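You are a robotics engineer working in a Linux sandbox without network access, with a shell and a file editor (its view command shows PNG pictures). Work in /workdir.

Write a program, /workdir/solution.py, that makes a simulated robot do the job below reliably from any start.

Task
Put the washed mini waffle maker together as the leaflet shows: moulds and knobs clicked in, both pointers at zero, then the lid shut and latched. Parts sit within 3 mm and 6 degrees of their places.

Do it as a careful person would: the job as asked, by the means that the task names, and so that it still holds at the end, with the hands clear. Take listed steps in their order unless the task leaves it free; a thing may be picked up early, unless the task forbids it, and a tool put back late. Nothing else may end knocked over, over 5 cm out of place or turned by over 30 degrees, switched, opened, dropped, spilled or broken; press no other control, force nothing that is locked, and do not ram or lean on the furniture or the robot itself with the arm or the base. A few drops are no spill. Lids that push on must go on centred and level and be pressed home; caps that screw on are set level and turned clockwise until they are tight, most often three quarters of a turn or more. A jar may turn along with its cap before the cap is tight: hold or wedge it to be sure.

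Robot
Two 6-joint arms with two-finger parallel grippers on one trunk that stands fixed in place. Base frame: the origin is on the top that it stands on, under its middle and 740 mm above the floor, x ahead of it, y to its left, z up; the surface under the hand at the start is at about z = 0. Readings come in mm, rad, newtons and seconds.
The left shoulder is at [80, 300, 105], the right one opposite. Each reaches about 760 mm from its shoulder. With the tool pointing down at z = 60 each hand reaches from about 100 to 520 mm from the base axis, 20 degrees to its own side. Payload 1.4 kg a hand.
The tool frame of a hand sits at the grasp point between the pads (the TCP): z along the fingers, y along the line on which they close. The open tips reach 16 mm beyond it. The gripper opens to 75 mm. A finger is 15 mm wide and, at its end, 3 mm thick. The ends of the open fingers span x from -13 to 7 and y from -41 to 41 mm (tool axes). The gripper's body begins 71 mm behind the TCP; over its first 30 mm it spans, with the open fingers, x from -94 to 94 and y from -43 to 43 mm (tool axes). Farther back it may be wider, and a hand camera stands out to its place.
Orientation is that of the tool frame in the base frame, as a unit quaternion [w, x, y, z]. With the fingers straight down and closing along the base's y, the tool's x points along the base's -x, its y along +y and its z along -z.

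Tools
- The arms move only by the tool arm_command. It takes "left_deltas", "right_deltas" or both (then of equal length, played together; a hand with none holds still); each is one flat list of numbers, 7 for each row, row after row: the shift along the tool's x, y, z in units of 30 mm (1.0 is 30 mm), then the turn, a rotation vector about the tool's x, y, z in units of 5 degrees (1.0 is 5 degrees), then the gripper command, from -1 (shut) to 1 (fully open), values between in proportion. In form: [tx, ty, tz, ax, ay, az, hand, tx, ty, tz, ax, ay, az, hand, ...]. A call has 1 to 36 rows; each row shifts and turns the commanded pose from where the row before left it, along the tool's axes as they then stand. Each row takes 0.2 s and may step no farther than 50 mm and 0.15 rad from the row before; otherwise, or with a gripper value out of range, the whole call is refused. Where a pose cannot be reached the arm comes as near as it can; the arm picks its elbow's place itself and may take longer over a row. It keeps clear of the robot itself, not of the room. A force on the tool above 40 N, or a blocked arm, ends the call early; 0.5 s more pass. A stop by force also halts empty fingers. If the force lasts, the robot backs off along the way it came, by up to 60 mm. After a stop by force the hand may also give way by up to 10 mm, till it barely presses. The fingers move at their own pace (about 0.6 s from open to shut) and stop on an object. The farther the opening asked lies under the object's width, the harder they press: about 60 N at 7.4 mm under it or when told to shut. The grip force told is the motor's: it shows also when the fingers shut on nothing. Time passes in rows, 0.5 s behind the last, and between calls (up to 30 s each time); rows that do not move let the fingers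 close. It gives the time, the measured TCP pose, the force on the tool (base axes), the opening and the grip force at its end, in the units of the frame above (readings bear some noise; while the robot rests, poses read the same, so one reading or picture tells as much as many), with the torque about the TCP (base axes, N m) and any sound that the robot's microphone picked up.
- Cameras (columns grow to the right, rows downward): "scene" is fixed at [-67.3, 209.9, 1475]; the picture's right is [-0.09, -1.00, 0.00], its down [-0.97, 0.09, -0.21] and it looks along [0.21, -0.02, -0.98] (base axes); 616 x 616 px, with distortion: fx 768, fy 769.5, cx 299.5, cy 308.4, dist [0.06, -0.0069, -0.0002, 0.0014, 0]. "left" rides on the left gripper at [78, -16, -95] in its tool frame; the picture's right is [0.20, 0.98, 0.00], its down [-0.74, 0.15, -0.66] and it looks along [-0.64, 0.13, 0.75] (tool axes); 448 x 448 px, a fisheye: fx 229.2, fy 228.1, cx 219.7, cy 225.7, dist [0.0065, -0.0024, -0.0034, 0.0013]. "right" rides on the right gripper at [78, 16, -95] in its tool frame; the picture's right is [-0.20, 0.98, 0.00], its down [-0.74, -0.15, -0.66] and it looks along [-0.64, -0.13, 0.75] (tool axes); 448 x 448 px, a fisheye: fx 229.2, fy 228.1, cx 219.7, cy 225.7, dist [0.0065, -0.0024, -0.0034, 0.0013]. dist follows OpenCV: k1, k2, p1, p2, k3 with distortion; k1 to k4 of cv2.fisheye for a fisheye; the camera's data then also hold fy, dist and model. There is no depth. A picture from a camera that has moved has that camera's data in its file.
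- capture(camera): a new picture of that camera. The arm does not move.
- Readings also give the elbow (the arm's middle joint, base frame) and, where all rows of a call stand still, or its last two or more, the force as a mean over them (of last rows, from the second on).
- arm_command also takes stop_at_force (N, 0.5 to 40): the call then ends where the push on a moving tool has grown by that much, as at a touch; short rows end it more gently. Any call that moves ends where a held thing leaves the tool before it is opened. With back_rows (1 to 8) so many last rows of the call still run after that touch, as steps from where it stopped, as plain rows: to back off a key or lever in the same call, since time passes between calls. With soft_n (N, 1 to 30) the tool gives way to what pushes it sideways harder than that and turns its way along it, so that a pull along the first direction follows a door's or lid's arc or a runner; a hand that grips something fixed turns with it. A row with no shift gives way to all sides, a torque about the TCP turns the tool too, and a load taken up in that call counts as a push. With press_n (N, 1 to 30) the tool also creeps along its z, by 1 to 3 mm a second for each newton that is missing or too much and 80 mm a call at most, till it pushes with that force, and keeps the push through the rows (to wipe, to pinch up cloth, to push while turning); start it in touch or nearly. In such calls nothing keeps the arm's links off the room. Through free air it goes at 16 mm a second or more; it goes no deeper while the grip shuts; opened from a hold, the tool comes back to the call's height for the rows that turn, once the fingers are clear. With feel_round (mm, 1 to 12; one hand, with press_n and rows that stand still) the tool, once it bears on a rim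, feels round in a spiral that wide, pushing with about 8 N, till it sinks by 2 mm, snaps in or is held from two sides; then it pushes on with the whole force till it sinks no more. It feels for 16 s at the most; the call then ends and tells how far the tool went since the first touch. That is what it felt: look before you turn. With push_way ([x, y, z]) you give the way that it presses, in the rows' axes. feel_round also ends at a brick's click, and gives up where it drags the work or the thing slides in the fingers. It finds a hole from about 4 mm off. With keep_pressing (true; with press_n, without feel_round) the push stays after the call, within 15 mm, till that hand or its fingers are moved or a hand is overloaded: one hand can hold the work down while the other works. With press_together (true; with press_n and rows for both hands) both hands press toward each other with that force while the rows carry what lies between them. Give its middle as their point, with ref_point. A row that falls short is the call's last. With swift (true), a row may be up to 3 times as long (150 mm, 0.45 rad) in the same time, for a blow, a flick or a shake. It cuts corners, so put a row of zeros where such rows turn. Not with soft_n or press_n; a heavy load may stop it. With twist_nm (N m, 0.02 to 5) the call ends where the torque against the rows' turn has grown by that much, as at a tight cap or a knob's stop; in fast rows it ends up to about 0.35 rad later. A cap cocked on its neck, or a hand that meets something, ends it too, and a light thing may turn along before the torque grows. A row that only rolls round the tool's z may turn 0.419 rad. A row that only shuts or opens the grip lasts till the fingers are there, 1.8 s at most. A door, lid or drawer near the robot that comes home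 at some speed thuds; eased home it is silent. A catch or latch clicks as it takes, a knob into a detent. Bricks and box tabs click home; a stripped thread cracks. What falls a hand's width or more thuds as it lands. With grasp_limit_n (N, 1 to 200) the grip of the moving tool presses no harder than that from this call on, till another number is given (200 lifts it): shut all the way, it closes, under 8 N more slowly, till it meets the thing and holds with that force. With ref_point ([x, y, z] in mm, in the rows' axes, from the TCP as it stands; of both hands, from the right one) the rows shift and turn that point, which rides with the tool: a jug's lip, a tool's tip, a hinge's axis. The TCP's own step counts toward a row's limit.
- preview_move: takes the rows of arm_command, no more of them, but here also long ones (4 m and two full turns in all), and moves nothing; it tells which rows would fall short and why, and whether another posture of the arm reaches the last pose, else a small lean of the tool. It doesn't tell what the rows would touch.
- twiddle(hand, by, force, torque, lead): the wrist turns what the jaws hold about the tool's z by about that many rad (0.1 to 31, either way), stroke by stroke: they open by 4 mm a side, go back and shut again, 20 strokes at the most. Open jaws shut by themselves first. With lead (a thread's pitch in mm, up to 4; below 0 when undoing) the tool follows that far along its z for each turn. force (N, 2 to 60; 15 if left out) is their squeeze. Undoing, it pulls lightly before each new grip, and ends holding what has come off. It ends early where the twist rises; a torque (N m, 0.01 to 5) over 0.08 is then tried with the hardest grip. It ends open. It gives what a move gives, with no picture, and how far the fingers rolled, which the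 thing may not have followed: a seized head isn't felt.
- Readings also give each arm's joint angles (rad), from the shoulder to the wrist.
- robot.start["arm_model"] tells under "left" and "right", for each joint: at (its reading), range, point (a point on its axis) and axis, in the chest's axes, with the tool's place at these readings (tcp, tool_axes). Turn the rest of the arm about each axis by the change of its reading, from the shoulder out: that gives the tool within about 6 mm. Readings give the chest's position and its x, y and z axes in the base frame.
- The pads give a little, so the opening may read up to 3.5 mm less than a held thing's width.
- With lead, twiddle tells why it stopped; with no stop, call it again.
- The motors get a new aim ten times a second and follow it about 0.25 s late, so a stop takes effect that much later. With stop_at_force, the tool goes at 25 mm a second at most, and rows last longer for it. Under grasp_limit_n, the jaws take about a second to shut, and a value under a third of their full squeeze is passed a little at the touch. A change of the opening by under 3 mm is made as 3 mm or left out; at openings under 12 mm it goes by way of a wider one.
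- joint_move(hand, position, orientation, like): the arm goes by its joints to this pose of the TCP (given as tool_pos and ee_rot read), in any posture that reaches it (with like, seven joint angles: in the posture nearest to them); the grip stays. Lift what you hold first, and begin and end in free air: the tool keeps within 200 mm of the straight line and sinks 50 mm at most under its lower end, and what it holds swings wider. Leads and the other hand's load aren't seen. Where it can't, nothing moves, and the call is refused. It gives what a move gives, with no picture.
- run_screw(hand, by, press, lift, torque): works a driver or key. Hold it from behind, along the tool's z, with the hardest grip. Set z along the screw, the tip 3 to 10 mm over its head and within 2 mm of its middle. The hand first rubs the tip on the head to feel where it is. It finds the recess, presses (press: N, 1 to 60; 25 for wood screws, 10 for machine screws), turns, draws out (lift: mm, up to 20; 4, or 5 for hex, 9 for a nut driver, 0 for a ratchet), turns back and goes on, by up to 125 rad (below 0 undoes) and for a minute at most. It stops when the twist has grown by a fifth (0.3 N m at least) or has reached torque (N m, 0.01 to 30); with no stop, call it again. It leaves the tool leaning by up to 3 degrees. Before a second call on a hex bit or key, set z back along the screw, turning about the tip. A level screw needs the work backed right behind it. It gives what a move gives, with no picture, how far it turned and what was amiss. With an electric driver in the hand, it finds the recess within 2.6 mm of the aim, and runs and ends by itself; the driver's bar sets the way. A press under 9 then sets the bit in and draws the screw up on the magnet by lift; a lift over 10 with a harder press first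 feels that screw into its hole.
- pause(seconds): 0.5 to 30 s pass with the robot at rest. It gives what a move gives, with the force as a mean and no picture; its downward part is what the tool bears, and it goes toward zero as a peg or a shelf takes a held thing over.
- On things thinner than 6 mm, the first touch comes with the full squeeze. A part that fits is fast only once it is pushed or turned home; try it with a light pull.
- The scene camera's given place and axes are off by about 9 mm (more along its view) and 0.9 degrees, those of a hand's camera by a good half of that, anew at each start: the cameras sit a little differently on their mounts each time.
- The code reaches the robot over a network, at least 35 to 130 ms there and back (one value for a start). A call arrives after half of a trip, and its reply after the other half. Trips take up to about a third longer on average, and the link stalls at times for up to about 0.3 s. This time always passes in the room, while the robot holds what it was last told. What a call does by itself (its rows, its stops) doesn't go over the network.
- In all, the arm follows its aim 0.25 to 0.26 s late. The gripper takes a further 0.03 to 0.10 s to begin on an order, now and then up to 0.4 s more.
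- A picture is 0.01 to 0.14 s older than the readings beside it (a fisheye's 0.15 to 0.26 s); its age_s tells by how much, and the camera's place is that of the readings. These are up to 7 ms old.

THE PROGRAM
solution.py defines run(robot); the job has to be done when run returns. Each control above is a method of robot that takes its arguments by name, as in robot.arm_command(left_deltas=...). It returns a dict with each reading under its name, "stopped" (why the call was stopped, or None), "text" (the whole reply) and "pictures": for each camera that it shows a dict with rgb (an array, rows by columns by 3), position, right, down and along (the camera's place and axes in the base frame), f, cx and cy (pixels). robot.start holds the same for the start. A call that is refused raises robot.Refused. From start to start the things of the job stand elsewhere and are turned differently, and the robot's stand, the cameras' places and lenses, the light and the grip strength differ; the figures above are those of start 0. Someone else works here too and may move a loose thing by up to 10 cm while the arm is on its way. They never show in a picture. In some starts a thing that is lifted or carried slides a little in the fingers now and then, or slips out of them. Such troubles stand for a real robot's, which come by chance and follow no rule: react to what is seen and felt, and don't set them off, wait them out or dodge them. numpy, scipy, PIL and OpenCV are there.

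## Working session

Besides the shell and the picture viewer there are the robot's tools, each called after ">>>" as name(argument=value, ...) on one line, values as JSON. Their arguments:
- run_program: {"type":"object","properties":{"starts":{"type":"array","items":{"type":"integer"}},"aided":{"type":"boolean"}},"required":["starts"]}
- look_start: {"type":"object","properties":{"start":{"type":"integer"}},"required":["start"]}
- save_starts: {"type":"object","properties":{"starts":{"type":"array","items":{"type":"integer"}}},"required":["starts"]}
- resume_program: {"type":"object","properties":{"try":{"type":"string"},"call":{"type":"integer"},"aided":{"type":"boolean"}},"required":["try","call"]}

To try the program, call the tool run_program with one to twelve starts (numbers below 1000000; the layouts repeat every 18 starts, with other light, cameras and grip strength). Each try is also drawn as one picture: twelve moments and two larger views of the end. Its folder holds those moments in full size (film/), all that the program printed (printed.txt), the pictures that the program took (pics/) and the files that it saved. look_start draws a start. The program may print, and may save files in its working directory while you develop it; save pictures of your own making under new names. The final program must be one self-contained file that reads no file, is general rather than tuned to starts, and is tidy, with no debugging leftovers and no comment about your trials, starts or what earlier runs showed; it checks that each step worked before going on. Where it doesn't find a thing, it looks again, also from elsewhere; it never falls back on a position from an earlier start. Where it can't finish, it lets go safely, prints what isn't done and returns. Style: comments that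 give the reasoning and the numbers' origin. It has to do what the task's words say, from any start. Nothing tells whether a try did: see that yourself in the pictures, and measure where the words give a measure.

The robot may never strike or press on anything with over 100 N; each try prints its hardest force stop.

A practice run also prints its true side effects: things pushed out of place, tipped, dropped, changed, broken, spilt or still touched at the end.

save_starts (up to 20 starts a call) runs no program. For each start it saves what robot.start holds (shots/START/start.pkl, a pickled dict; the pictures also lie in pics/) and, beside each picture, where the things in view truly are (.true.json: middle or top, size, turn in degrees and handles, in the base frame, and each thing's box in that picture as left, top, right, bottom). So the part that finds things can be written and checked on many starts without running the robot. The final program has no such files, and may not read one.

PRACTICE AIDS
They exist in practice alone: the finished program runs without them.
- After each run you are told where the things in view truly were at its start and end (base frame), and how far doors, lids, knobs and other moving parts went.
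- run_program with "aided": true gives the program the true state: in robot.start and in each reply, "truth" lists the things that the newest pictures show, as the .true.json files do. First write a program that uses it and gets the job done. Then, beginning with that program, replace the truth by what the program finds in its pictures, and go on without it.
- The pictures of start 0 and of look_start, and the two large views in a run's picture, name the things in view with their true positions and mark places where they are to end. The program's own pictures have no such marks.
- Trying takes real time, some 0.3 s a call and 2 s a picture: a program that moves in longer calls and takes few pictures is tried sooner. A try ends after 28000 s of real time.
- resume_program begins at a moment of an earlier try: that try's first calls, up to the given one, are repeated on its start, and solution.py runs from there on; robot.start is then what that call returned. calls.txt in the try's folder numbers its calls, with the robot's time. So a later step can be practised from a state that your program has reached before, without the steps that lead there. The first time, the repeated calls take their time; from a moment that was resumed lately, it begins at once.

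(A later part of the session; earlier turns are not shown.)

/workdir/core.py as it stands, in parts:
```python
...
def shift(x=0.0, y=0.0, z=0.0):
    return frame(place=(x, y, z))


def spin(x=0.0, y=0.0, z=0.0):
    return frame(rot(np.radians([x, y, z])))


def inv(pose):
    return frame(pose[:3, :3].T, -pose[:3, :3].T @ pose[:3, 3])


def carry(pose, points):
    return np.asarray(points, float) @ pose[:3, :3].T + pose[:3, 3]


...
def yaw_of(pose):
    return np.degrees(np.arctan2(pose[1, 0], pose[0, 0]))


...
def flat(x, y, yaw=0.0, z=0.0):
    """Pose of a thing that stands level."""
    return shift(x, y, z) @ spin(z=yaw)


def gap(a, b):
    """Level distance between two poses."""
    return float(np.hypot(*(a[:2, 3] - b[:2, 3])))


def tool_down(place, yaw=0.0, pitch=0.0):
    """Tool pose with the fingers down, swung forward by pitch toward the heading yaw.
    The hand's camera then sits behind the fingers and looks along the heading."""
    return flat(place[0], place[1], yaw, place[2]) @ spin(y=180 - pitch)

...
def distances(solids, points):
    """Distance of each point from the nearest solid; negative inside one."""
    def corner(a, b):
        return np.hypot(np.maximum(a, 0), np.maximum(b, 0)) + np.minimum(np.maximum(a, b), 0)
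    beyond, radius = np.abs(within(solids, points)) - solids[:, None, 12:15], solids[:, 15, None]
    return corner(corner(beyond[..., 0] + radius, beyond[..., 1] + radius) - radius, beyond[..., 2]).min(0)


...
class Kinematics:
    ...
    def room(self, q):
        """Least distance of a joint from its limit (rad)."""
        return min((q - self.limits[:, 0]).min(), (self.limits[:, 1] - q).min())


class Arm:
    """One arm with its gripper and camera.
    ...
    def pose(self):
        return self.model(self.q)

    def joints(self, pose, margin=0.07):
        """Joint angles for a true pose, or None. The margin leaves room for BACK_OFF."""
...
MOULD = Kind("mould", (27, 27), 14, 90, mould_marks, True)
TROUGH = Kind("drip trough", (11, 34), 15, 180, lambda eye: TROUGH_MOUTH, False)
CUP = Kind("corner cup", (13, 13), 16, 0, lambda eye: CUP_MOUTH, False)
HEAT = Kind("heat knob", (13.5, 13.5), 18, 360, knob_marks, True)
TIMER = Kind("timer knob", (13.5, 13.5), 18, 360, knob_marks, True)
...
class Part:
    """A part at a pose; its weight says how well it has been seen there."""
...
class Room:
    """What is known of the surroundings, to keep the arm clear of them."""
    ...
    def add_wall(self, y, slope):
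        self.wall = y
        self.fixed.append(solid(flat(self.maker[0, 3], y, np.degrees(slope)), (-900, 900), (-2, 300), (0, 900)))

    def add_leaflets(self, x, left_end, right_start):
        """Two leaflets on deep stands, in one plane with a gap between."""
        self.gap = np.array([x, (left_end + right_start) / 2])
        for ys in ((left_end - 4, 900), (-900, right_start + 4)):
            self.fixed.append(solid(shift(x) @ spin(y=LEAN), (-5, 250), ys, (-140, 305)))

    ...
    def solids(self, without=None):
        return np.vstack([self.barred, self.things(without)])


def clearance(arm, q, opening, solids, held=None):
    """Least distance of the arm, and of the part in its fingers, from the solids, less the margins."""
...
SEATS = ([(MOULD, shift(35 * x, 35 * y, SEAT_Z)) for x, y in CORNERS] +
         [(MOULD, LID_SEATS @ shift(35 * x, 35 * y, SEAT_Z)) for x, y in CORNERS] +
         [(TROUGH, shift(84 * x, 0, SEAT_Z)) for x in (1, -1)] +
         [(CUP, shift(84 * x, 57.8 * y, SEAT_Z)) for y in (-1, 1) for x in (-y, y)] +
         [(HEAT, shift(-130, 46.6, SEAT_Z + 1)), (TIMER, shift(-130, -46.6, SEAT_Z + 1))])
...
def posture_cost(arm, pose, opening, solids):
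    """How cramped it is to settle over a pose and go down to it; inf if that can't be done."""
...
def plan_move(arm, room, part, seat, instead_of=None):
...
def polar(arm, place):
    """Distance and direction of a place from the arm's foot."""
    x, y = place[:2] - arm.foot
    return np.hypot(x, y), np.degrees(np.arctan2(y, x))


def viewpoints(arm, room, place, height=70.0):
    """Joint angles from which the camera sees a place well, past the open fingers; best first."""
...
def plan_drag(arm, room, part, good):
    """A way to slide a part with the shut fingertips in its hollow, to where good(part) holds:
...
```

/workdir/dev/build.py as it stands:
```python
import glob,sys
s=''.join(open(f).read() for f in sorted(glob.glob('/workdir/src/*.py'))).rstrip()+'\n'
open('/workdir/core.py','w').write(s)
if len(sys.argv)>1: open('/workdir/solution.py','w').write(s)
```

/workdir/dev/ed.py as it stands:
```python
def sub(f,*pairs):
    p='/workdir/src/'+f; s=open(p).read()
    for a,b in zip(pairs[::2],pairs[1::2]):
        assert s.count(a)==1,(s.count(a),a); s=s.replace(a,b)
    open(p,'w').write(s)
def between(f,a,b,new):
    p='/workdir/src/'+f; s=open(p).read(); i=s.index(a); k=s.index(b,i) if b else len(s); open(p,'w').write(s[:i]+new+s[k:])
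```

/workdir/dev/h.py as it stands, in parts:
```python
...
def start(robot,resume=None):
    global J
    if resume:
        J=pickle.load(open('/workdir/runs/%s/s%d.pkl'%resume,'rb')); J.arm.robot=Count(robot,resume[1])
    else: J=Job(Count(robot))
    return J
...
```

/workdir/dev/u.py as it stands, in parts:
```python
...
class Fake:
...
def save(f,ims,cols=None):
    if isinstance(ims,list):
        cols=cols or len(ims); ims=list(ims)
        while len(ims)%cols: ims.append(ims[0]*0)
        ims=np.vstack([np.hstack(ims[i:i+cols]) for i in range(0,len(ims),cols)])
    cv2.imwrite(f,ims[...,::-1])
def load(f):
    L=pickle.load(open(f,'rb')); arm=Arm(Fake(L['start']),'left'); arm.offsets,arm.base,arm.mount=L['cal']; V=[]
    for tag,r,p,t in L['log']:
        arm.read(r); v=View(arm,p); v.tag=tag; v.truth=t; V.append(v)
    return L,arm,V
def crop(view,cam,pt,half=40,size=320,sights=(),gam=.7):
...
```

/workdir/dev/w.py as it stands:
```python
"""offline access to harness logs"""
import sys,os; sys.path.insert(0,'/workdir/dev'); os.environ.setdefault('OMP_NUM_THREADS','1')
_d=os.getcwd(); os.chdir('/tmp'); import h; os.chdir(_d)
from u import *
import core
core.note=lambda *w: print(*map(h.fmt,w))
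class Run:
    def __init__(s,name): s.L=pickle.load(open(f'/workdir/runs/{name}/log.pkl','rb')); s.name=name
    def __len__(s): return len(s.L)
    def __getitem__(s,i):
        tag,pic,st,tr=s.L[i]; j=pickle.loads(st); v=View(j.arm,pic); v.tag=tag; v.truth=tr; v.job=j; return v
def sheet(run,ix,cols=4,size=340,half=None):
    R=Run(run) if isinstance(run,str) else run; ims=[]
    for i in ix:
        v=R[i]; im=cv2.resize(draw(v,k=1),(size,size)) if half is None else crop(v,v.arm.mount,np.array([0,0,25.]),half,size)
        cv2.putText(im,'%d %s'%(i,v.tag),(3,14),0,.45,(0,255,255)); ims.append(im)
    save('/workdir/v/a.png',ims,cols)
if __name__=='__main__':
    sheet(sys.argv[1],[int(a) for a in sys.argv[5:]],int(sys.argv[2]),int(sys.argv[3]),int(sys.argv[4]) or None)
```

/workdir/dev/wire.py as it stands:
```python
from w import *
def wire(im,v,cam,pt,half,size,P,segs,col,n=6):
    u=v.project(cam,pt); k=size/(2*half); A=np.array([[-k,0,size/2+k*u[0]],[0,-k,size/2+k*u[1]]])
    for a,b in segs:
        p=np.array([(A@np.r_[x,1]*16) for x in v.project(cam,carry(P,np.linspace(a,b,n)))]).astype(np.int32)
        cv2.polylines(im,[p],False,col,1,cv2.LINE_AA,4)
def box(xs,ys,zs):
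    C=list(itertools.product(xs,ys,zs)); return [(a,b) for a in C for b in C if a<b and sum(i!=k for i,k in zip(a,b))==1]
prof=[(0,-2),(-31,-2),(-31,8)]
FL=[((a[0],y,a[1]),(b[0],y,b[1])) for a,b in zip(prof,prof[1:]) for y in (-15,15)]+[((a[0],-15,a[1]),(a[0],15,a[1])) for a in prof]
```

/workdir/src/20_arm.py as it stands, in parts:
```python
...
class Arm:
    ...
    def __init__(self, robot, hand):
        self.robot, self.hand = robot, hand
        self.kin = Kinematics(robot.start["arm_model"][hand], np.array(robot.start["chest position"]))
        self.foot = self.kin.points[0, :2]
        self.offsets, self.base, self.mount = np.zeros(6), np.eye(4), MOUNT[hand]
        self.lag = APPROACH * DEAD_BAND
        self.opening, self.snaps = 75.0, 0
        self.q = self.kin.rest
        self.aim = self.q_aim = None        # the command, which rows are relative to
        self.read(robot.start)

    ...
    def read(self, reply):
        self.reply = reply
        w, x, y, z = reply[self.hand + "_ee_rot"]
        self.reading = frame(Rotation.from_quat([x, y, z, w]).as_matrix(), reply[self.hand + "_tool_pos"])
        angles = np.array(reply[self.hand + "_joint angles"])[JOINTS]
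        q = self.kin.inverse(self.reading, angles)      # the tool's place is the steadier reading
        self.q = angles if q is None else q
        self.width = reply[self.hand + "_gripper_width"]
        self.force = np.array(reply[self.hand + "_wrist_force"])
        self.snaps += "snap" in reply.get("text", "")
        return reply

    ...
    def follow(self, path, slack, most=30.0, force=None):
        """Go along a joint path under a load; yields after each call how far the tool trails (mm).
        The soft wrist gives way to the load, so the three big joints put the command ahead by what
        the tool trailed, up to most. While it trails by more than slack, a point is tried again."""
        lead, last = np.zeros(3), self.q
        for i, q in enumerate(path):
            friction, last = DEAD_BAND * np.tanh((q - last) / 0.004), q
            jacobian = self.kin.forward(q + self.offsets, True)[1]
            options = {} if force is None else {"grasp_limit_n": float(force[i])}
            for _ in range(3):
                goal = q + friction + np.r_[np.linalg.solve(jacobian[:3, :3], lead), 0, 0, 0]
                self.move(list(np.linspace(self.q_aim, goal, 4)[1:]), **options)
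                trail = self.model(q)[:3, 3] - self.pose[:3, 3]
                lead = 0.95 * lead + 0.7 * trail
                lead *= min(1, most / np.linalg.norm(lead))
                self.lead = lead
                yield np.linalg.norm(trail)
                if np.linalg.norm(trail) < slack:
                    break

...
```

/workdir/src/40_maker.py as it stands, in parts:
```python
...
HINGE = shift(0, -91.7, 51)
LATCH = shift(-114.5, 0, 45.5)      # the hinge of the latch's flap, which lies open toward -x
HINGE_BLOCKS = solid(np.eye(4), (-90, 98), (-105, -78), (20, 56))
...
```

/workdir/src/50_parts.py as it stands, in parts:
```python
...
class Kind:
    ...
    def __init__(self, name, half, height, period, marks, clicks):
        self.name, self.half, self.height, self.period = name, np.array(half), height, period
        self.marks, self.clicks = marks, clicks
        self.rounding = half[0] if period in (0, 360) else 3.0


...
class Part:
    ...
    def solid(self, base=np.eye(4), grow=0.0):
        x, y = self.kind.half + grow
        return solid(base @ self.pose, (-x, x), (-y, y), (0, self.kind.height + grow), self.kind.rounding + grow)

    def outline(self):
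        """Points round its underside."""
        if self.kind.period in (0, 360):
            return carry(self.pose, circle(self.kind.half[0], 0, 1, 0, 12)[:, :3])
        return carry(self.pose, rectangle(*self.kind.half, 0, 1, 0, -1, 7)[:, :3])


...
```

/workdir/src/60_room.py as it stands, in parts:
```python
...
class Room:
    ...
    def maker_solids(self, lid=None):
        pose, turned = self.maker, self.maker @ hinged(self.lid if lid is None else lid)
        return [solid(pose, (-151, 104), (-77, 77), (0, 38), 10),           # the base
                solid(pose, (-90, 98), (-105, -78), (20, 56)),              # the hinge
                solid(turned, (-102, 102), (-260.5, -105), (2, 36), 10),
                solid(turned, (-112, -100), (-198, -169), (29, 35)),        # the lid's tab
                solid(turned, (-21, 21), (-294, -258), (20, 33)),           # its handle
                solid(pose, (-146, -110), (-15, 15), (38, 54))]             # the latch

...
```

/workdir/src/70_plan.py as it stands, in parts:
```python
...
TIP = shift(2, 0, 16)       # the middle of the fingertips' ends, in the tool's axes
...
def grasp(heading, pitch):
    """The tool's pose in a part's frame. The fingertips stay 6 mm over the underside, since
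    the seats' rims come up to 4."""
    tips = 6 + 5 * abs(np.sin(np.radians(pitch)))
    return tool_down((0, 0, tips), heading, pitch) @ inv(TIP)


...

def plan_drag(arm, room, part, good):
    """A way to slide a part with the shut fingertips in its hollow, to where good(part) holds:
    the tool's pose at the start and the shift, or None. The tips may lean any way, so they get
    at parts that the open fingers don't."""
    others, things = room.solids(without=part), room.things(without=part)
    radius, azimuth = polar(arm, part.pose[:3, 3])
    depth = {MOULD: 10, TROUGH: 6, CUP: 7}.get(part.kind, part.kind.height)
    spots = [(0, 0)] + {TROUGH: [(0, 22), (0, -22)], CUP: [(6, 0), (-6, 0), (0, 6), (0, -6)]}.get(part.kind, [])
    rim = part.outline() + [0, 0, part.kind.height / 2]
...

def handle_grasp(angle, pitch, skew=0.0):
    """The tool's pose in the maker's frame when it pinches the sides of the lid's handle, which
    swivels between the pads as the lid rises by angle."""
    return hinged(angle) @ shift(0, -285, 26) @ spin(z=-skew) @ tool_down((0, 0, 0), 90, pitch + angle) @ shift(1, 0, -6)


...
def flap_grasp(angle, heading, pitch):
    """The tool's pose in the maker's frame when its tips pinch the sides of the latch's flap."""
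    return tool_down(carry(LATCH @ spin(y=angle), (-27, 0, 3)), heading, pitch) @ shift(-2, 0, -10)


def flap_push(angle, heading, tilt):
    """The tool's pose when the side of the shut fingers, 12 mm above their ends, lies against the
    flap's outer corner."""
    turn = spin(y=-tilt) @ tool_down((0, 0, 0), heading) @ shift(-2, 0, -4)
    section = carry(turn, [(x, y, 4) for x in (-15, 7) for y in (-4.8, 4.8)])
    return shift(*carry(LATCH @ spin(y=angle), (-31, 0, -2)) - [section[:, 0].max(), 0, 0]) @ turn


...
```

```bash
cd /workdir; cat runs/032_start8/notes.txt; cat > dev/t40.py <<'E'
from wire import *
R=Run(sys.argv[1]); ims=[]
for i in map(int,sys.argv[5:]):
    v=R[i]; j=v.job; j.room.lid=180
    M=j.room.maker
    cam=inv(M)@v.camera; pt=np.array([-116,-10,65.]); print(i,cam[:3,3])
    im=crop(v,cam,pt,int(sys.argv[4]),int(sys.argv[3]),gam=.45); ims.append(im.copy())
save('/workdir/v/a.png',ims,int(sys.argv[2]))
E
cd dev; python t40.py 032_start8 3 440 70 1 4 30
```

```text
200 p0   knobs 0.75 60 9 [ 0.2 -0.5 -0.1  0.  -0.  -0.1]
207 p1 lid 3 [-60.7  44.1 100.5] [2.3 2.7 8.5] []
209 p2 lid 8 [-60.8  44.2 100.4] [ 1.6  2.2 11. ] []
210 p2 lid 15 [-61.   44.2  99.7] [ 2.4  3.6 15.8] []
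211 p2 lid 22 [-60.9  44.4  99.1] [ 0.8  2.9 21.2] []
212 p2 lid 30 [-61.9  43.6  96.9] [ 0.1  0.3 27.1] []
225 p5   knobs 0.83 44 10 [ 0.2  0.2  0.1  0.  -0.   0. ]
229 p6   push 5.91 [-127.8   -2.4   71.4] 21.34 [-4.1 -3.1 -2. ] [1.6 1.6 3.5]
231 p7   push 3.71 [-125.    -0.    72.7] 21.67 [-3.4 -2.3 -1.5] [1.1 1.5 5.9]
233 p8   push 2.92 [-124.8    0.9   73.7] 21.75 [-2.8 -1.4 -2.1] [0.5 0.9 7.5]
235 p9   push 2.98 [-122.2   -1.4   73.9] 21.74 [-1.4  0.2 -1.2] [0.9 1.8 8.9]
237 p10   push 4.56 [-121.2   -0.8   73.7] 21.42 [-3.6 -0.9 -2.6] [ 3.4  2.2 10.3]
239 p11   push 4.41 [-121.    -0.8   73.7] 21.25 [-4.9 -2.2 -2.8] [ 5.7  2.6 11.6]
241 p12   push 3.95 [-120.8   -0.8   74. ] 20.68 [-5.  -1.7 -3.8] [ 7.6  3.  12.6]
243 p13   push 5.95 [-120.4   -1.1   74.6] 19.87 [-6.3 -3.8 -4.2] [11.2  3.5 13.1]
245 p14   push 5.56 [-120.    -1.2   74.6] 19.20 [-7.2 -3.6 -4.1] [14.3  4.1 13.5]
247 p15   push 5.30 [-119.8   -0.9   74.6] 18.71 [-9.3 -3.2 -4.2] [17.1  4.4 13.8]
249 p16   push 7.67 [-119.4   -1.1   74.8] 17.56 [-10.7  -2.8  -2.6] [21.5  4.8 14. ]
251 p17   push 6.84 [-118.7   -0.8   74.7] 16.48 [-11.8  -2.6  -2.3] [25.1  4.9 14. ]
253 p18   push 6.43 [-118.4   -0.9   74.7] 15.57 [-12.2  -2.4  -0.7] [28.3  5.1 14.1]
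255 p19   push 7.44 [-117.5   -1.1   74.5] 15.09 [-14.2  -1.8   0.6] [32.   5.3 14.2]
257 p20   push 6.64 [-116.7   -1.2   74.6] 14.26 [-14.1  -2.    0.6] [35.   5.6 14.2]
259 p21   push 6.17 [-116.3   -1.3   74.5] 13.60 [-14.9  -0.8   1.2] [37.4  6.  14.1]
261 p22   push 6.14 [-116.3   -1.4   74.7] 13.52 [-13.8  -0.2  -0.6] [39.8  6.4 14. ]
263 p23   push 6.06 [-116.2   -1.4   74.6] 13.53 [-14.5  -2.1  -0.4] [41.9  6.7 13.9]
265 p24   SOUND ['heard: click']
265 p24   push 5.65 [-115.9   -1.3   74.7] 13.01 [-15.6  -1.1   1.9] [43.7  7.  13.8]
267 p25   push 5.35 [-115.6   -1.3   74.7] 12.77 [-16.7  -1.3   0.8] [45.2  7.3 13.7]
269 p26   push 5.26 [-115.5   -1.4   74.6] 12.28 [-16.7  -1.4   0.6] [46.5  7.6 13.6]
271 p27   push 5.16 [-115.5   -1.4   74.6] 11.95 [-17.1  -0.8   1.3] [47.7  7.8 13.5]
281 p29   knobs 0.84 36 4 [-0.7  0.1  0.8  0.   0.1 -0.1]
284 p30 STATE end t 477.00
1 [-121.89  -74.96   96.62]
4 [-122.46  -74.77   95.96]
30 [-122.78  -75.7    96.99]
```

View /workdir/v/a.png

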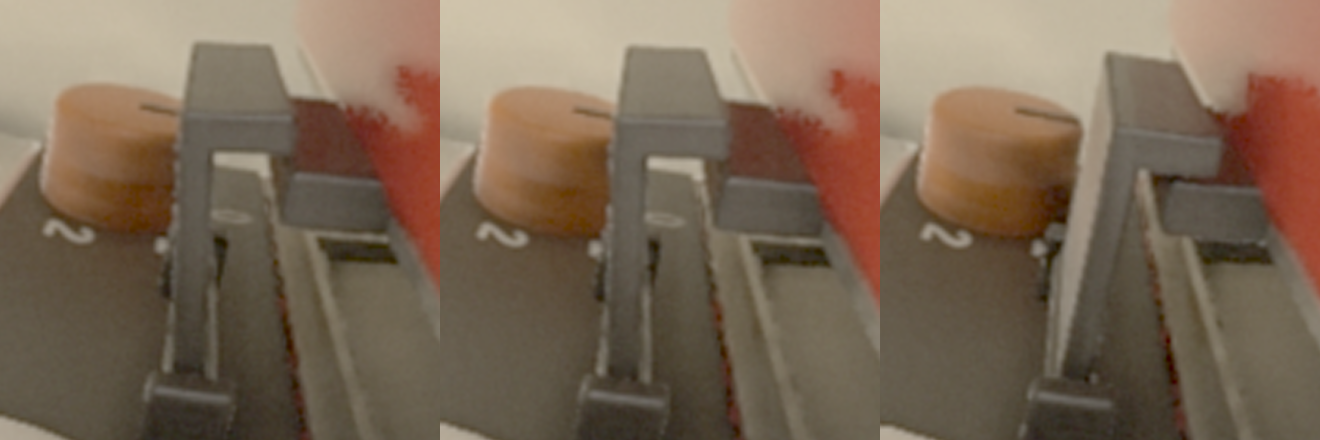

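```bash
cd /workdir; cat dev/t32.py dev/ed.py; cat runs/029_start16/notes.txt | head -60; ls shots; nproc
```

```text
from u import *
import json,multiprocessing as mp
NM={'mini mould':MOULD,'drip trough':TROUGH,'corner cup':CUP,'heat knob':HEAT,'timer knob':TIMER}
sets=[f'runs/009_start{s}' for s in (0,4,7,10)]+[f'runs/013_start{s}' for s in (18,19,20,21,23,24,27,29,30,34)]
exec(open('dev/t28.py').read().split("sets=")[0].split("from u import *")[1])
def work(f):
    L,arm,V=load(f+'/log.pkl'); W=L['W']; _,wy,sl=find_wall(V,W); _,lx,y1,y2,_=find_leaflets(V,W,wy); t0=time.time()
    room=Room(arm.foot); room.maker=W; room.add_wall(wy,sl); room.add_leaflets(lx,y1,y2)
    for t in V[-1].truth+[t for w in V for t in w.truth]+list(L['start']['truth']):
        if t['name'] in NM:
            P=L['G']@flat(*t['centre'][:2],t['yaw']+90)
            if all(gap(P,p.pose)>25 for p in room.loose) and sum(p.kind is NM[t['name']] for p in room.loose)<sum(k is NM[t['name']] for k,_ in SEATS): room.loose.append(Part(NM[t['name']],P))
    out='%s w%.0f y%.0f: '%(f[-2:],wy-W[1,3],yaw_of(W))
    for k,seat in SEATS:
        C=sorted([p for p in room.loose if p.kind is k],key=lambda p:abs(np.hypot(*(p.pose[:2,3]-arm.foot))-300))
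        if not C: out+='? '; room.seated.append(Part(k,seat)); continue
        for p in C:
            pl=plan_move(arm,room,p,seat)
            if pl.cost<np.inf: break
        if pl.cost==np.inf:
            p=C[0]; r=np.hypot(*(p.pose[:2,3]-arm.foot)); room.loose.remove(p); p=Part(k,flat(230,150,-20)); keep=room.loose; room.loose=[p]; pl=plan_move(arm,room,p,seat); room.loose=keep+[p]; out+='D%.0f:'%r
        room.loose.remove(p); room.seated.append(Part(k,seat))
        if pl.cost==np.inf: out+='X '; continue
        T=pl.goal@pl.grip; out+='%.0f/%.0f '%(np.degrees(np.arcsin(T[2,0]*-1)),np.degrees(np.arctan2(-T[0,1],T[1,1])))
    return out+'%.0fs'%(time.time()-t0)
for o in mp.Pool(2).map(work,sets): print(o)
def sub(f,*pairs):
    p='/workdir/src/'+f; s=open(p).read()
    for a,b in zip(pairs[::2],pairs[1::2]):
        assert s.count(a)==1,(s.count(a),a); s=s.replace(a,b)
    open(p,'w').write(s)
def between(f,a,b,new):
    p='/workdir/src/'+f; s=open(p).read(); i=s.index(a); k=s.index(b,i) if b else len(s); open(p,'w').write(s[:i]+new+s[k:])
29 p13 calibrated 5 0.75
29 p13 maker [411.5 411.7] -2.28 wall 522.68
29 p13 (drip 209.00 354.00 0.60) (moul 131.00 33.00 1.10) (heat 113.00 173.00 2.40) (time 200.00 62.00 1.10) (moul 334.00 -104.00 1.00) (moul 410.00 -103.00 1.30) (moul 222.00 -10.00 1.90) (moul 560.00 -56.00 0.60) (moul 336.00 -19.00 2.10) (moul 427.00 -19.00 1.80) (corn 321.00 56.00 2.70) (corn 300.00 122.00 2.90) (corn 232.00 134.00 1.10) (moul 401.00 68.00 2.20) (drip 259.00 197.00 1.60) (corn 520.00 74.00 2.50)
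29 p13 STATE x t 67.80
54 p25 drag heat knob [113.4 174.7] [ 23.5 -55.2   0. ]
56 p26   refit 0.80 33 [ 0.7 -0.1 -1.5 -0.   0.   3.5]
59 p26   left 60.00 19.76 [-1.8  2.3 -2.3]
60 p26   left 11.23 13.36 [-1.1  2.9 -1.2]
61 p26   left -3.06 7.97 [-1.5  4.   0.2]
0
1
10
11
12
13
14
15
16
17
2
3
4
5
6
7
8
9
2
```

```bash
cd /workdir; cat > dev/lay.py <<'E'
from u import *
import json
NM={'mini mould':MOULD,'drip trough':TROUGH,'corner cup':CUP,'heat knob':HEAT,'timer knob':TIMER}
def layout(n):
    T=[]
    for f in sorted(glob.glob(f'/workdir/shots/{n}/**/*.true.json',recursive=True)):
        d=json.load(open(f)); T+=d if isinstance(d,list) else d['things']
    P=[];M=None
    for t in T:
        if t['name'] in NM:
            p=flat(*t['centre'][:2],t['yaw']+90)
            if all(gap(p,o.pose)>15 for o in P): P.append(Part(NM[t['name']],p,3))
        if 'maker' in t['name']: M=flat(*t['centre'][:2],t['yaw']+90)@shift(23,11)
    return M,P
if __name__=='__main__':
  for n in range(18):
    M,P=layout(n); print(n,len(P),M[:2,3].round(),round(yaw_of(M)),[(p.kind.name[:4],*p.pose[:2,3].round().astype(int).tolist(),round(np.hypot(*(p.pose[:2,3]-[80,300])))) for p in P if np.hypot(*(p.pose[:2,3]-[80,300]))<170 or np.hypot(*p.pose[:2,3])<170])
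E
cd dev; python lay.py
```

```text
0 15 [405. 523.] -2 [('drip', 153, 271, 79)]
1 15 [406. 405.] 8 [('drip', 183, 321, 105), ('drip', 144, 179, 137), ('moul', 157, -10, 319)]
2 15 [380. 412.] 9 [('drip', 169, 285, 90), ('corn', 123, 168, 139), ('moul', 140, 70, 238), ('moul', 136, -92, 396)]
3 15 [413. 518.] -3 [('drip', 163, 243, 101), ('corn', 223, 263, 148)]
4 15 [412. 427.] 3 [('corn', 202, 230, 141), ('moul', 166, 36, 278)]
5 15 [383. 428.] 3 [('drip', 176, 295, 96), ('corn', 207, 219, 151), ('moul', 151, -4, 312)]
6 15 [405. 498.] -2 [('drip', 146, 312, 67), ('corn', 226, 325, 148), ('corn', 163, 203, 128)]
7 15 [375. 404.] 9 [('corn', 173, 211, 129), ('moul', 149, 14, 294), ('moul', 146, -82, 388)]
8 15 [396. 493.] 6 [('drip', 162, 248, 97), ('corn', 124, 453, 159), ('corn', 247, 281, 168)]
9 15 [396. 496.] -2 [('drip', 158, 309, 79), ('corn', 212, 331, 136), ('corn', 238, 246, 167), ('moul', 161, 19, 292), ('heat', 183, 206, 139)]
10 15 [394. 424.] 2 [('drip', 135, 220, 97), ('moul', 127, 34, 270), ('heat', 107, 154, 148)]
11 15 [411. 487.] -2 [('drip', 202, 415, 168), ('corn', 139, 417, 131), ('corn', 175, 299, 95)]
12 15 [387. 507.] 13 [('drip', 157, 322, 80), ('corn', 138, 447, 158), ('corn', 205, 229, 144), ('moul', 128, 160, 148)]
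13 15 [419. 403.] 2 [('drip', 180, 344, 109), ('corn', 184, 229, 126), ('moul', 153, 27, 283)]
14 15 [414. 482.] 0 [('drip', 167, 386, 122), ('corn', 201, 315, 122), ('moul', 142, 183, 132), ('moul', 144, 80, 229)]
15 15 [374. 523.] 6 [('corn', 175, 386, 128), ('heat', 154, 250, 89)]
16 15 [414. 418.] -2 [('drip', 213, 355, 144), ('moul', 135, 34, 272), ('heat', 117, 176, 129)]
17 15 [403. 422.] 5 [('corn', 183, 214, 134)]
```

```bash
cd /workdir; cat > dev/t43.py <<'E'
from lay import *
import multiprocessing as mp
def setup(n):
    M,P=layout(n); st=pickle.load(open(f'/workdir/shots/{n}/start.pkl','rb')); arm=Arm(Fake(st),'left')
    room=Room(arm.foot); room.maker=M; room.add_wall(M[1,3]+115,0); room.add_leaflets(M[0,3]+150,100,-120); room.loose=P; room.rightmost=min(p.pose[1,3] for p in P)
    return arm,room
def work(n):
    arm,room=setup(n); out='%d: '%n; P=list(room.loose)
    for p in P:
        r=polar(arm,p.pose[:3,3])[0]
        if r>230: continue
        seat=[s for k,s in SEATS if k is p.kind][0]
        order=[MOULD,TROUGH,CUP,HEAT,TIMER]
        room.loose=[o for o in P if order.index(o.kind)>=order.index(p.kind)]
        if plan_move(arm,room,p,seat).grip is not None: continue
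        d=plan_drag(arm,room,p,lambda t: plan_move(arm,room,t,seat,p).grip is not None)
        nv=len(list(itertools.islice(viewpoints(arm,room,p.pose[:3,3]),3)))
        out+='%s r%.0f a%.0f y%.0f v%d %s; '%(p.kind.name[:4],r,polar(arm,p.pose[:3,3])[1],yaw_of(p.pose),nv,'NONE' if d is None else 'lean %.0f way %s'%(np.degrees(np.arccos(-d[0][2,2])),d[1][:2].round()))
    return out
if __name__=='__main__':
    a=setup(0)[0]; print(a.foot,a.kin.limits.round(2),a.kin.points.round())
    for o in mp.Pool(2).map(work,range(18)): print(o)
E
python dev/build.py; cd dev; time python t43.py
```

```text
[ 60.  300.2] [[-2.58  3.02]
 [-1.54  2.06]
 [ 0.42  3.05]
 [-1.54  1.54]
 [ 0.03  3.11]
 [-2.06  2.06]] [[ 60. 300.  64.]
 [ 80. 300. 105.]
 [191. 299. 345.]
 [443. 296. 356.]
 [482. 295. 281.]
 [443. 295. 246.]]
0: drip r97 a-17 y32 v3 lean 24 way [  56. -106.]; 
1: drip r125 a10 y-24 v3 lean 12 way [ 98. -69.]; drip r147 a-55 y32 v3 lean 0 way [-52. -73.]; 
2: drip r110 a-8 y-1 v3 lean 24 way [ 80. -42.]; 
3: drip r118 a-29 y-17 v3 lean 12 way [ 25. -87.]; 
4: 
5: drip r116 a-3 y-26 v3 lean 12 way [ -39. -176.]; 
6: drip r87 a8 y2 v3 NONE; 
7: 
8: drip r115 a-27 y11 v3 lean 12 way [ 82. -88.]; 
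9: drip r98 a5 y-4 v3 lean 30 way [ -17. -209.]; 
10: drip r110 a-47 y33 v3 lean 12 way [ 80. -41.]; 
11: 
12: drip r100 a13 y-14 v3 lean 24 way [  10. -210.]; 
13: 
14: 
15: heat r107 a-28 y-29 v3 lean 18 way [ 79. -42.]; 
16: 
17: 
real	0m13.641s
user	0m26.746s
sys	0m0.076s
```

```bash
cd /workdir/dev; cat > t44.py <<'E'
from t43 import *
arm,room=setup(6); p=[p for p in room.loose if p.kind is TROUGH and polar(arm,p.pose[:3,3])[0]<100][0]
room.loose=[o for o in room.loose if o.kind is not MOULD]
print([(o.kind.name[:4],o.pose[:2,3]) for o in room.loose])
S=room.solids(without=p); az=polar(arm,p.pose[:3,3])[1]
for y in (0,22,-22):
 for roll in (0,45,-45,75,-75,105,-105):
  o=[]
  for lean in range(-54,-10,6):
    pose=tool_down(carry(p.pose,(0,y,6)),az,lean)@spin(z=roll)@inv(TIP); q=arm.joints(pose,0.1)
    o.append('  -  ' if q is None else '%5.0f%s'%(clearance(arm,q,0,S),'*' if posture_cost(arm,pose,0,S)<99 else ' '))
  print(y,roll,*o)
E
python t44.py
```

```text
[('drip', array([185., 434.])), ('drip', array([146., 312.])), ('corn', array([226., 325.])), ('corn', array([163., 203.])), ('corn', array([257., 243.])), ('corn', array([485., 194.])), ('heat', array([229., 187.]))]
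0 0   -32    -21    -15     -9    -23    -32    -36    -41 
0 45   -34    -21     -8      3     -1    -12    -23    -32 
0 -45   -34    -21    -11      1*     3*     4      4     -4 
0 75   -22    -13     -2      4*     4      1     -8    -17 
0 -75   -22    -11     -5      4*     4      1     -8    -17 
0 105   -       3*     3*     4      4     -2    -12    -20 
0 -105   -       3*     3*     4      4     -2    -12    -20 
22 0   -32    -21    -15     -8    -22    -32    -36    -41 
22 45   -34    -21     -9     -4      2      4     -5    -13 
22 -45   -34    -21    -13     -6      3*     4     -3    -13 
22 75   -22    -11      3*     4*     4      4     -4    -13 
22 -75   -17    -10     -5      4*     4*     4     -1     -9 
22 105   -       3*     3*     4      4     -5    -14    -22 
22 -105   -      -4      3*     4*     4      4     -3    -12 
-22 0   -32    -21    -15     -4    -17    -29    -36    -41 
-22 45   -34    -21     -8      1    -12    -24    -37    -44 
-22 -45   -34    -21     -8     -3      3      4     -2    -11 
-22 75   -22    -10      2*     4*     4      4     -5    -13 
-22 -75   -21    -11      3*     4*     4      1     -8    -17 
-22 105   -       3*     3*     4*     4      2     -7    -16 
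-22 -105   -       3*     3*     4      0     -9    -18    -26 
```

```bash
cd /workdir; cat > dev/e1.py <<'E'
from ed import *
sub('20_arm.py','self.opening, self.snaps = 75.0, 0','self.opening, self.snaps, self.clicks = 75.0, 0, 0',
 '''        self.snaps += "snap" in reply.get("text", "")
''','''        heard = reply.get("text", "").partition("heard:")[2].partition("\\n")[0]
        self.snaps += "snap" in heard
        self.clicks += "click" in heard
''','''                self.lead = lead
''','')
sub('40_maker.py','LATCH = shift(-114.5, 0, 45.5) ','LATCH = shift(-116.5, 0, 46.5) ')
sub('60_room.py','solid(pose, (-146, -110), (-15, 15), (38, 54))]','solid(pose, (-147, -113), (-15, 15), (38, 54))]')
between('70_plan.py','def plan_drag','def handle_grasp','''def drag_holds(part, azimuth):
    """Tool poses that can slide a part, with their costs. The shut fingertips go into a hollow and
    may lean any way; a round part is pinched, at a wider range of pitches than a seat allows."""
    if part.kind.round:
        return [(abs(pitch), part.pose @ grasp(heading, pitch))
                for heading in range(0, 360, 15) for pitch in range(-42, 49, 6)]
    spots, depth = ([0], 10) if part.kind is MOULD else ([0, 22, -22], 6)
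    return [(abs(lean) + abs(y) / 4, tool_down(carry(part.pose, (0, y, depth)), azimuth, lean) @ spin(z=roll) @ inv(TIP))
            for y in spots for lean in range(-36, 55, 6) for roll in (0, 45, -45, 75, -75, 105, -105)]


def plan_drag(arm, room, part, good):
    """The shortest way to slide a part to where good(part) holds: the tool's pose at the start and
    the shift, or None."""
    others, things = room.solids(without=part), room.things(without=part)
    radius, azimuth = polar(arm, part.pose[:3, 3])
    opening = 2 * part.kind.half[0] + 12 if part.kind.round else 0
    rim = part.outline() + [0, 0, part.kind.height / 2]
    now = min(distances(things, rim).min(), 4) - 0.5
    holds = [(cost + posture_cost(arm, pose, opening, others), pose) for cost, pose in drag_holds(part, azimuth)]
    holds = [pose for cost, pose in sorted(holds, key=lambda hold: hold[0]) if cost < np.inf][:20]
    for length, swing in itertools.product(range(40, 241, 25), sorted(range(-105, 106, 15), key=abs)):
        heading = np.radians(azimuth + swing + 180 * (radius > 300))
        way = length * np.array([np.cos(heading), np.sin(heading), 0])
        shares = np.linspace(0, 1, length // 15 + 1)[1:]
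        there = Part(part.kind, shift(*way) @ part.pose)
        if (not 160 < polar(arm, there.pose[:3, 3])[0] < 500 or there.pose[1, 3] < room.rightmost - 10 or
                distances(things, rim + way).min() < 12 or
                min(distances(things, rim + way * share).min() for share in shares) < now):
            continue
        for pose in holds:
            if all(posture_cost(arm, shift(*way * share) @ pose, opening, others) < np.inf for share in shares):
                if good(there):
                    return pose, way
                break
    return None


''')
sub('50_parts.py','''        self.rounding = half[0] if period in (0, 360) else 3.0''','''        self.round = period in (0, 360)
        self.rounding = half[0] if self.round else 3.0''','if self.kind.period in (0, 360):','if self.kind.round:')
sub('70_plan.py','(-27, 0, 3)','(-25, 0, 2)','(-31, 0, -2)','(-30.5, 0, -1.5)','12 mm above their ends','10 mm above their ends',
 'shift(-2, 0, -4)\n    section = carry(turn, [(x, y, 4) for x in (-15, 7) for y in (-4.8, 4.8)])','shift(-2, 0, -6)\n    section = carry(turn, [(x, y, 6) for x in (-13, 7) for y in (-4.5, 4.5)])')
E
cd dev; python e1.py; cd ..; python dev/build.py; cat dev/build.py; grep -h -o "heard.*" -r runs/032_start8/notes.txt; cd dev; time python t43.py; python - <<'E'
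import pickle,sys
sys.path.insert(0,'/workdir/dev')
from w import *
R=Run('032_start8'); print(R[24].job.arm.reply['text'][-600:]); print(R[25].job.arm.reply['text'][-600:])
E
```

```text
import glob,sys
s=''.join(open(f).read() for f in sorted(glob.glob('/workdir/src/*.py'))).rstrip()+'\n'
open('/workdir/core.py','w').write(s)
if len(sys.argv)>1: open('/workdir/solution.py','w').write(s)
heard: click']
[ 60.  300.2] [[-2.58  3.02]
 [-1.54  2.06]
 [ 0.42  3.05]
 [-1.54  1.54]
 [ 0.03  3.11]
 [-2.06  2.06]] [[ 60. 300.  64.]
 [ 80. 300. 105.]
 [191. 299. 345.]
 [443. 296. 356.]
 [482. 295. 281.]
 [443. 295. 246.]]
0: drip r97 a-17 y32 v3 lean 12 way [ 55. -35.]; 
1: drip r125 a10 y-24 v3 lean 0 way [39.  7.]; drip r147 a-55 y32 v3 lean 0 way [-17. -36.]; 
2: drip r110 a-8 y-1 v3 lean 12 way [ 60. -25.]; 
3: drip r118 a-29 y-17 v3 lean 12 way [ 47. -45.]; 
4: 
5: drip r116 a-3 y-26 v3 lean 12 way [65. -3.]; 
6: drip r87 a8 y2 v3 lean 36 way [ 72. -54.]; 
7: 
8: drip r115 a-27 y11 v3 lean 6 way [ 48. -43.]; 
9: drip r98 a5 y-4 v3 lean 30 way [ -28. -163.]; 
10: drip r110 a-47 y33 v3 lean 0 way [ 44. -47.]; 
11: 
12: drip r100 a13 y-14 v3 lean 18 way [63. 14.]; 
13: 
14: 
15: heat r107 a-28 y-29 v3 lean 30 way [ 34. -55.]; 
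16: 
17: 
 0.0
left_finger_force: 11.1
left_joint angles: [-0.866, 0.037, 0.0, 1.986, 0.97, 1.389, 0.565]
left_elbow: [79.0, 323.1, 369.0]
right_tool_pos: [398.9, -292.8, 122.5]
right_ee_rot: [-0.005, 0.005, 1.0, 0.011]
right_wrist_force: [-0.3, 0.1, -0.1]
right_ft_torque: [-0.01, -0.02, 0.04]
right_gripper_width: 74.9
right_finger_force: 0.0
right_joint angles: [0.009, 0.445, 0.0, 1.29, 1.417, 1.55, 0.019]
right_elbow: [193.9, -299.0, 342.8]
left joints allow a turn about the tool's z of: [2.793, -1.396]
chest position: [-0.3, -0.1, 104.8]
chest axes: [[1.0, 0.0, 0.0], [0.0, 1.0, 0.0], [0.0, 0.0, 1.0]]
orce: 10.5
left_joint angles: [-0.862, 0.047, 0.0, 1.976, 0.979, 1.395, 0.56]
left_elbow: [81.2, 324.0, 369.1]
right_tool_pos: [398.9, -292.8, 122.5]
right_ee_rot: [-0.005, 0.005, 1.0, 0.011]
right_wrist_force: [0.8, 0.1, 0.0]
right_ft_torque: [0.05, -0.01, -0.01]
right_gripper_width: 74.9
right_finger_force: 0.0
right_joint angles: [0.009, 0.445, 0.0, 1.29, 1.417, 1.55, 0.019]
right_elbow: [193.9, -299.0, 342.8]
left joints allow a turn about the tool's z of: [2.793, -1.396]
chest position: [-0.3, -0.1, 104.8]
chest axes: [[1.0, 0.0, 0.0], [0.0, 1.0, 0.0001], [0.0, -0.0001, 1.0]]
heard: click
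real	0m15.149s
user	0m29.460s
sys	0m0.061s
```

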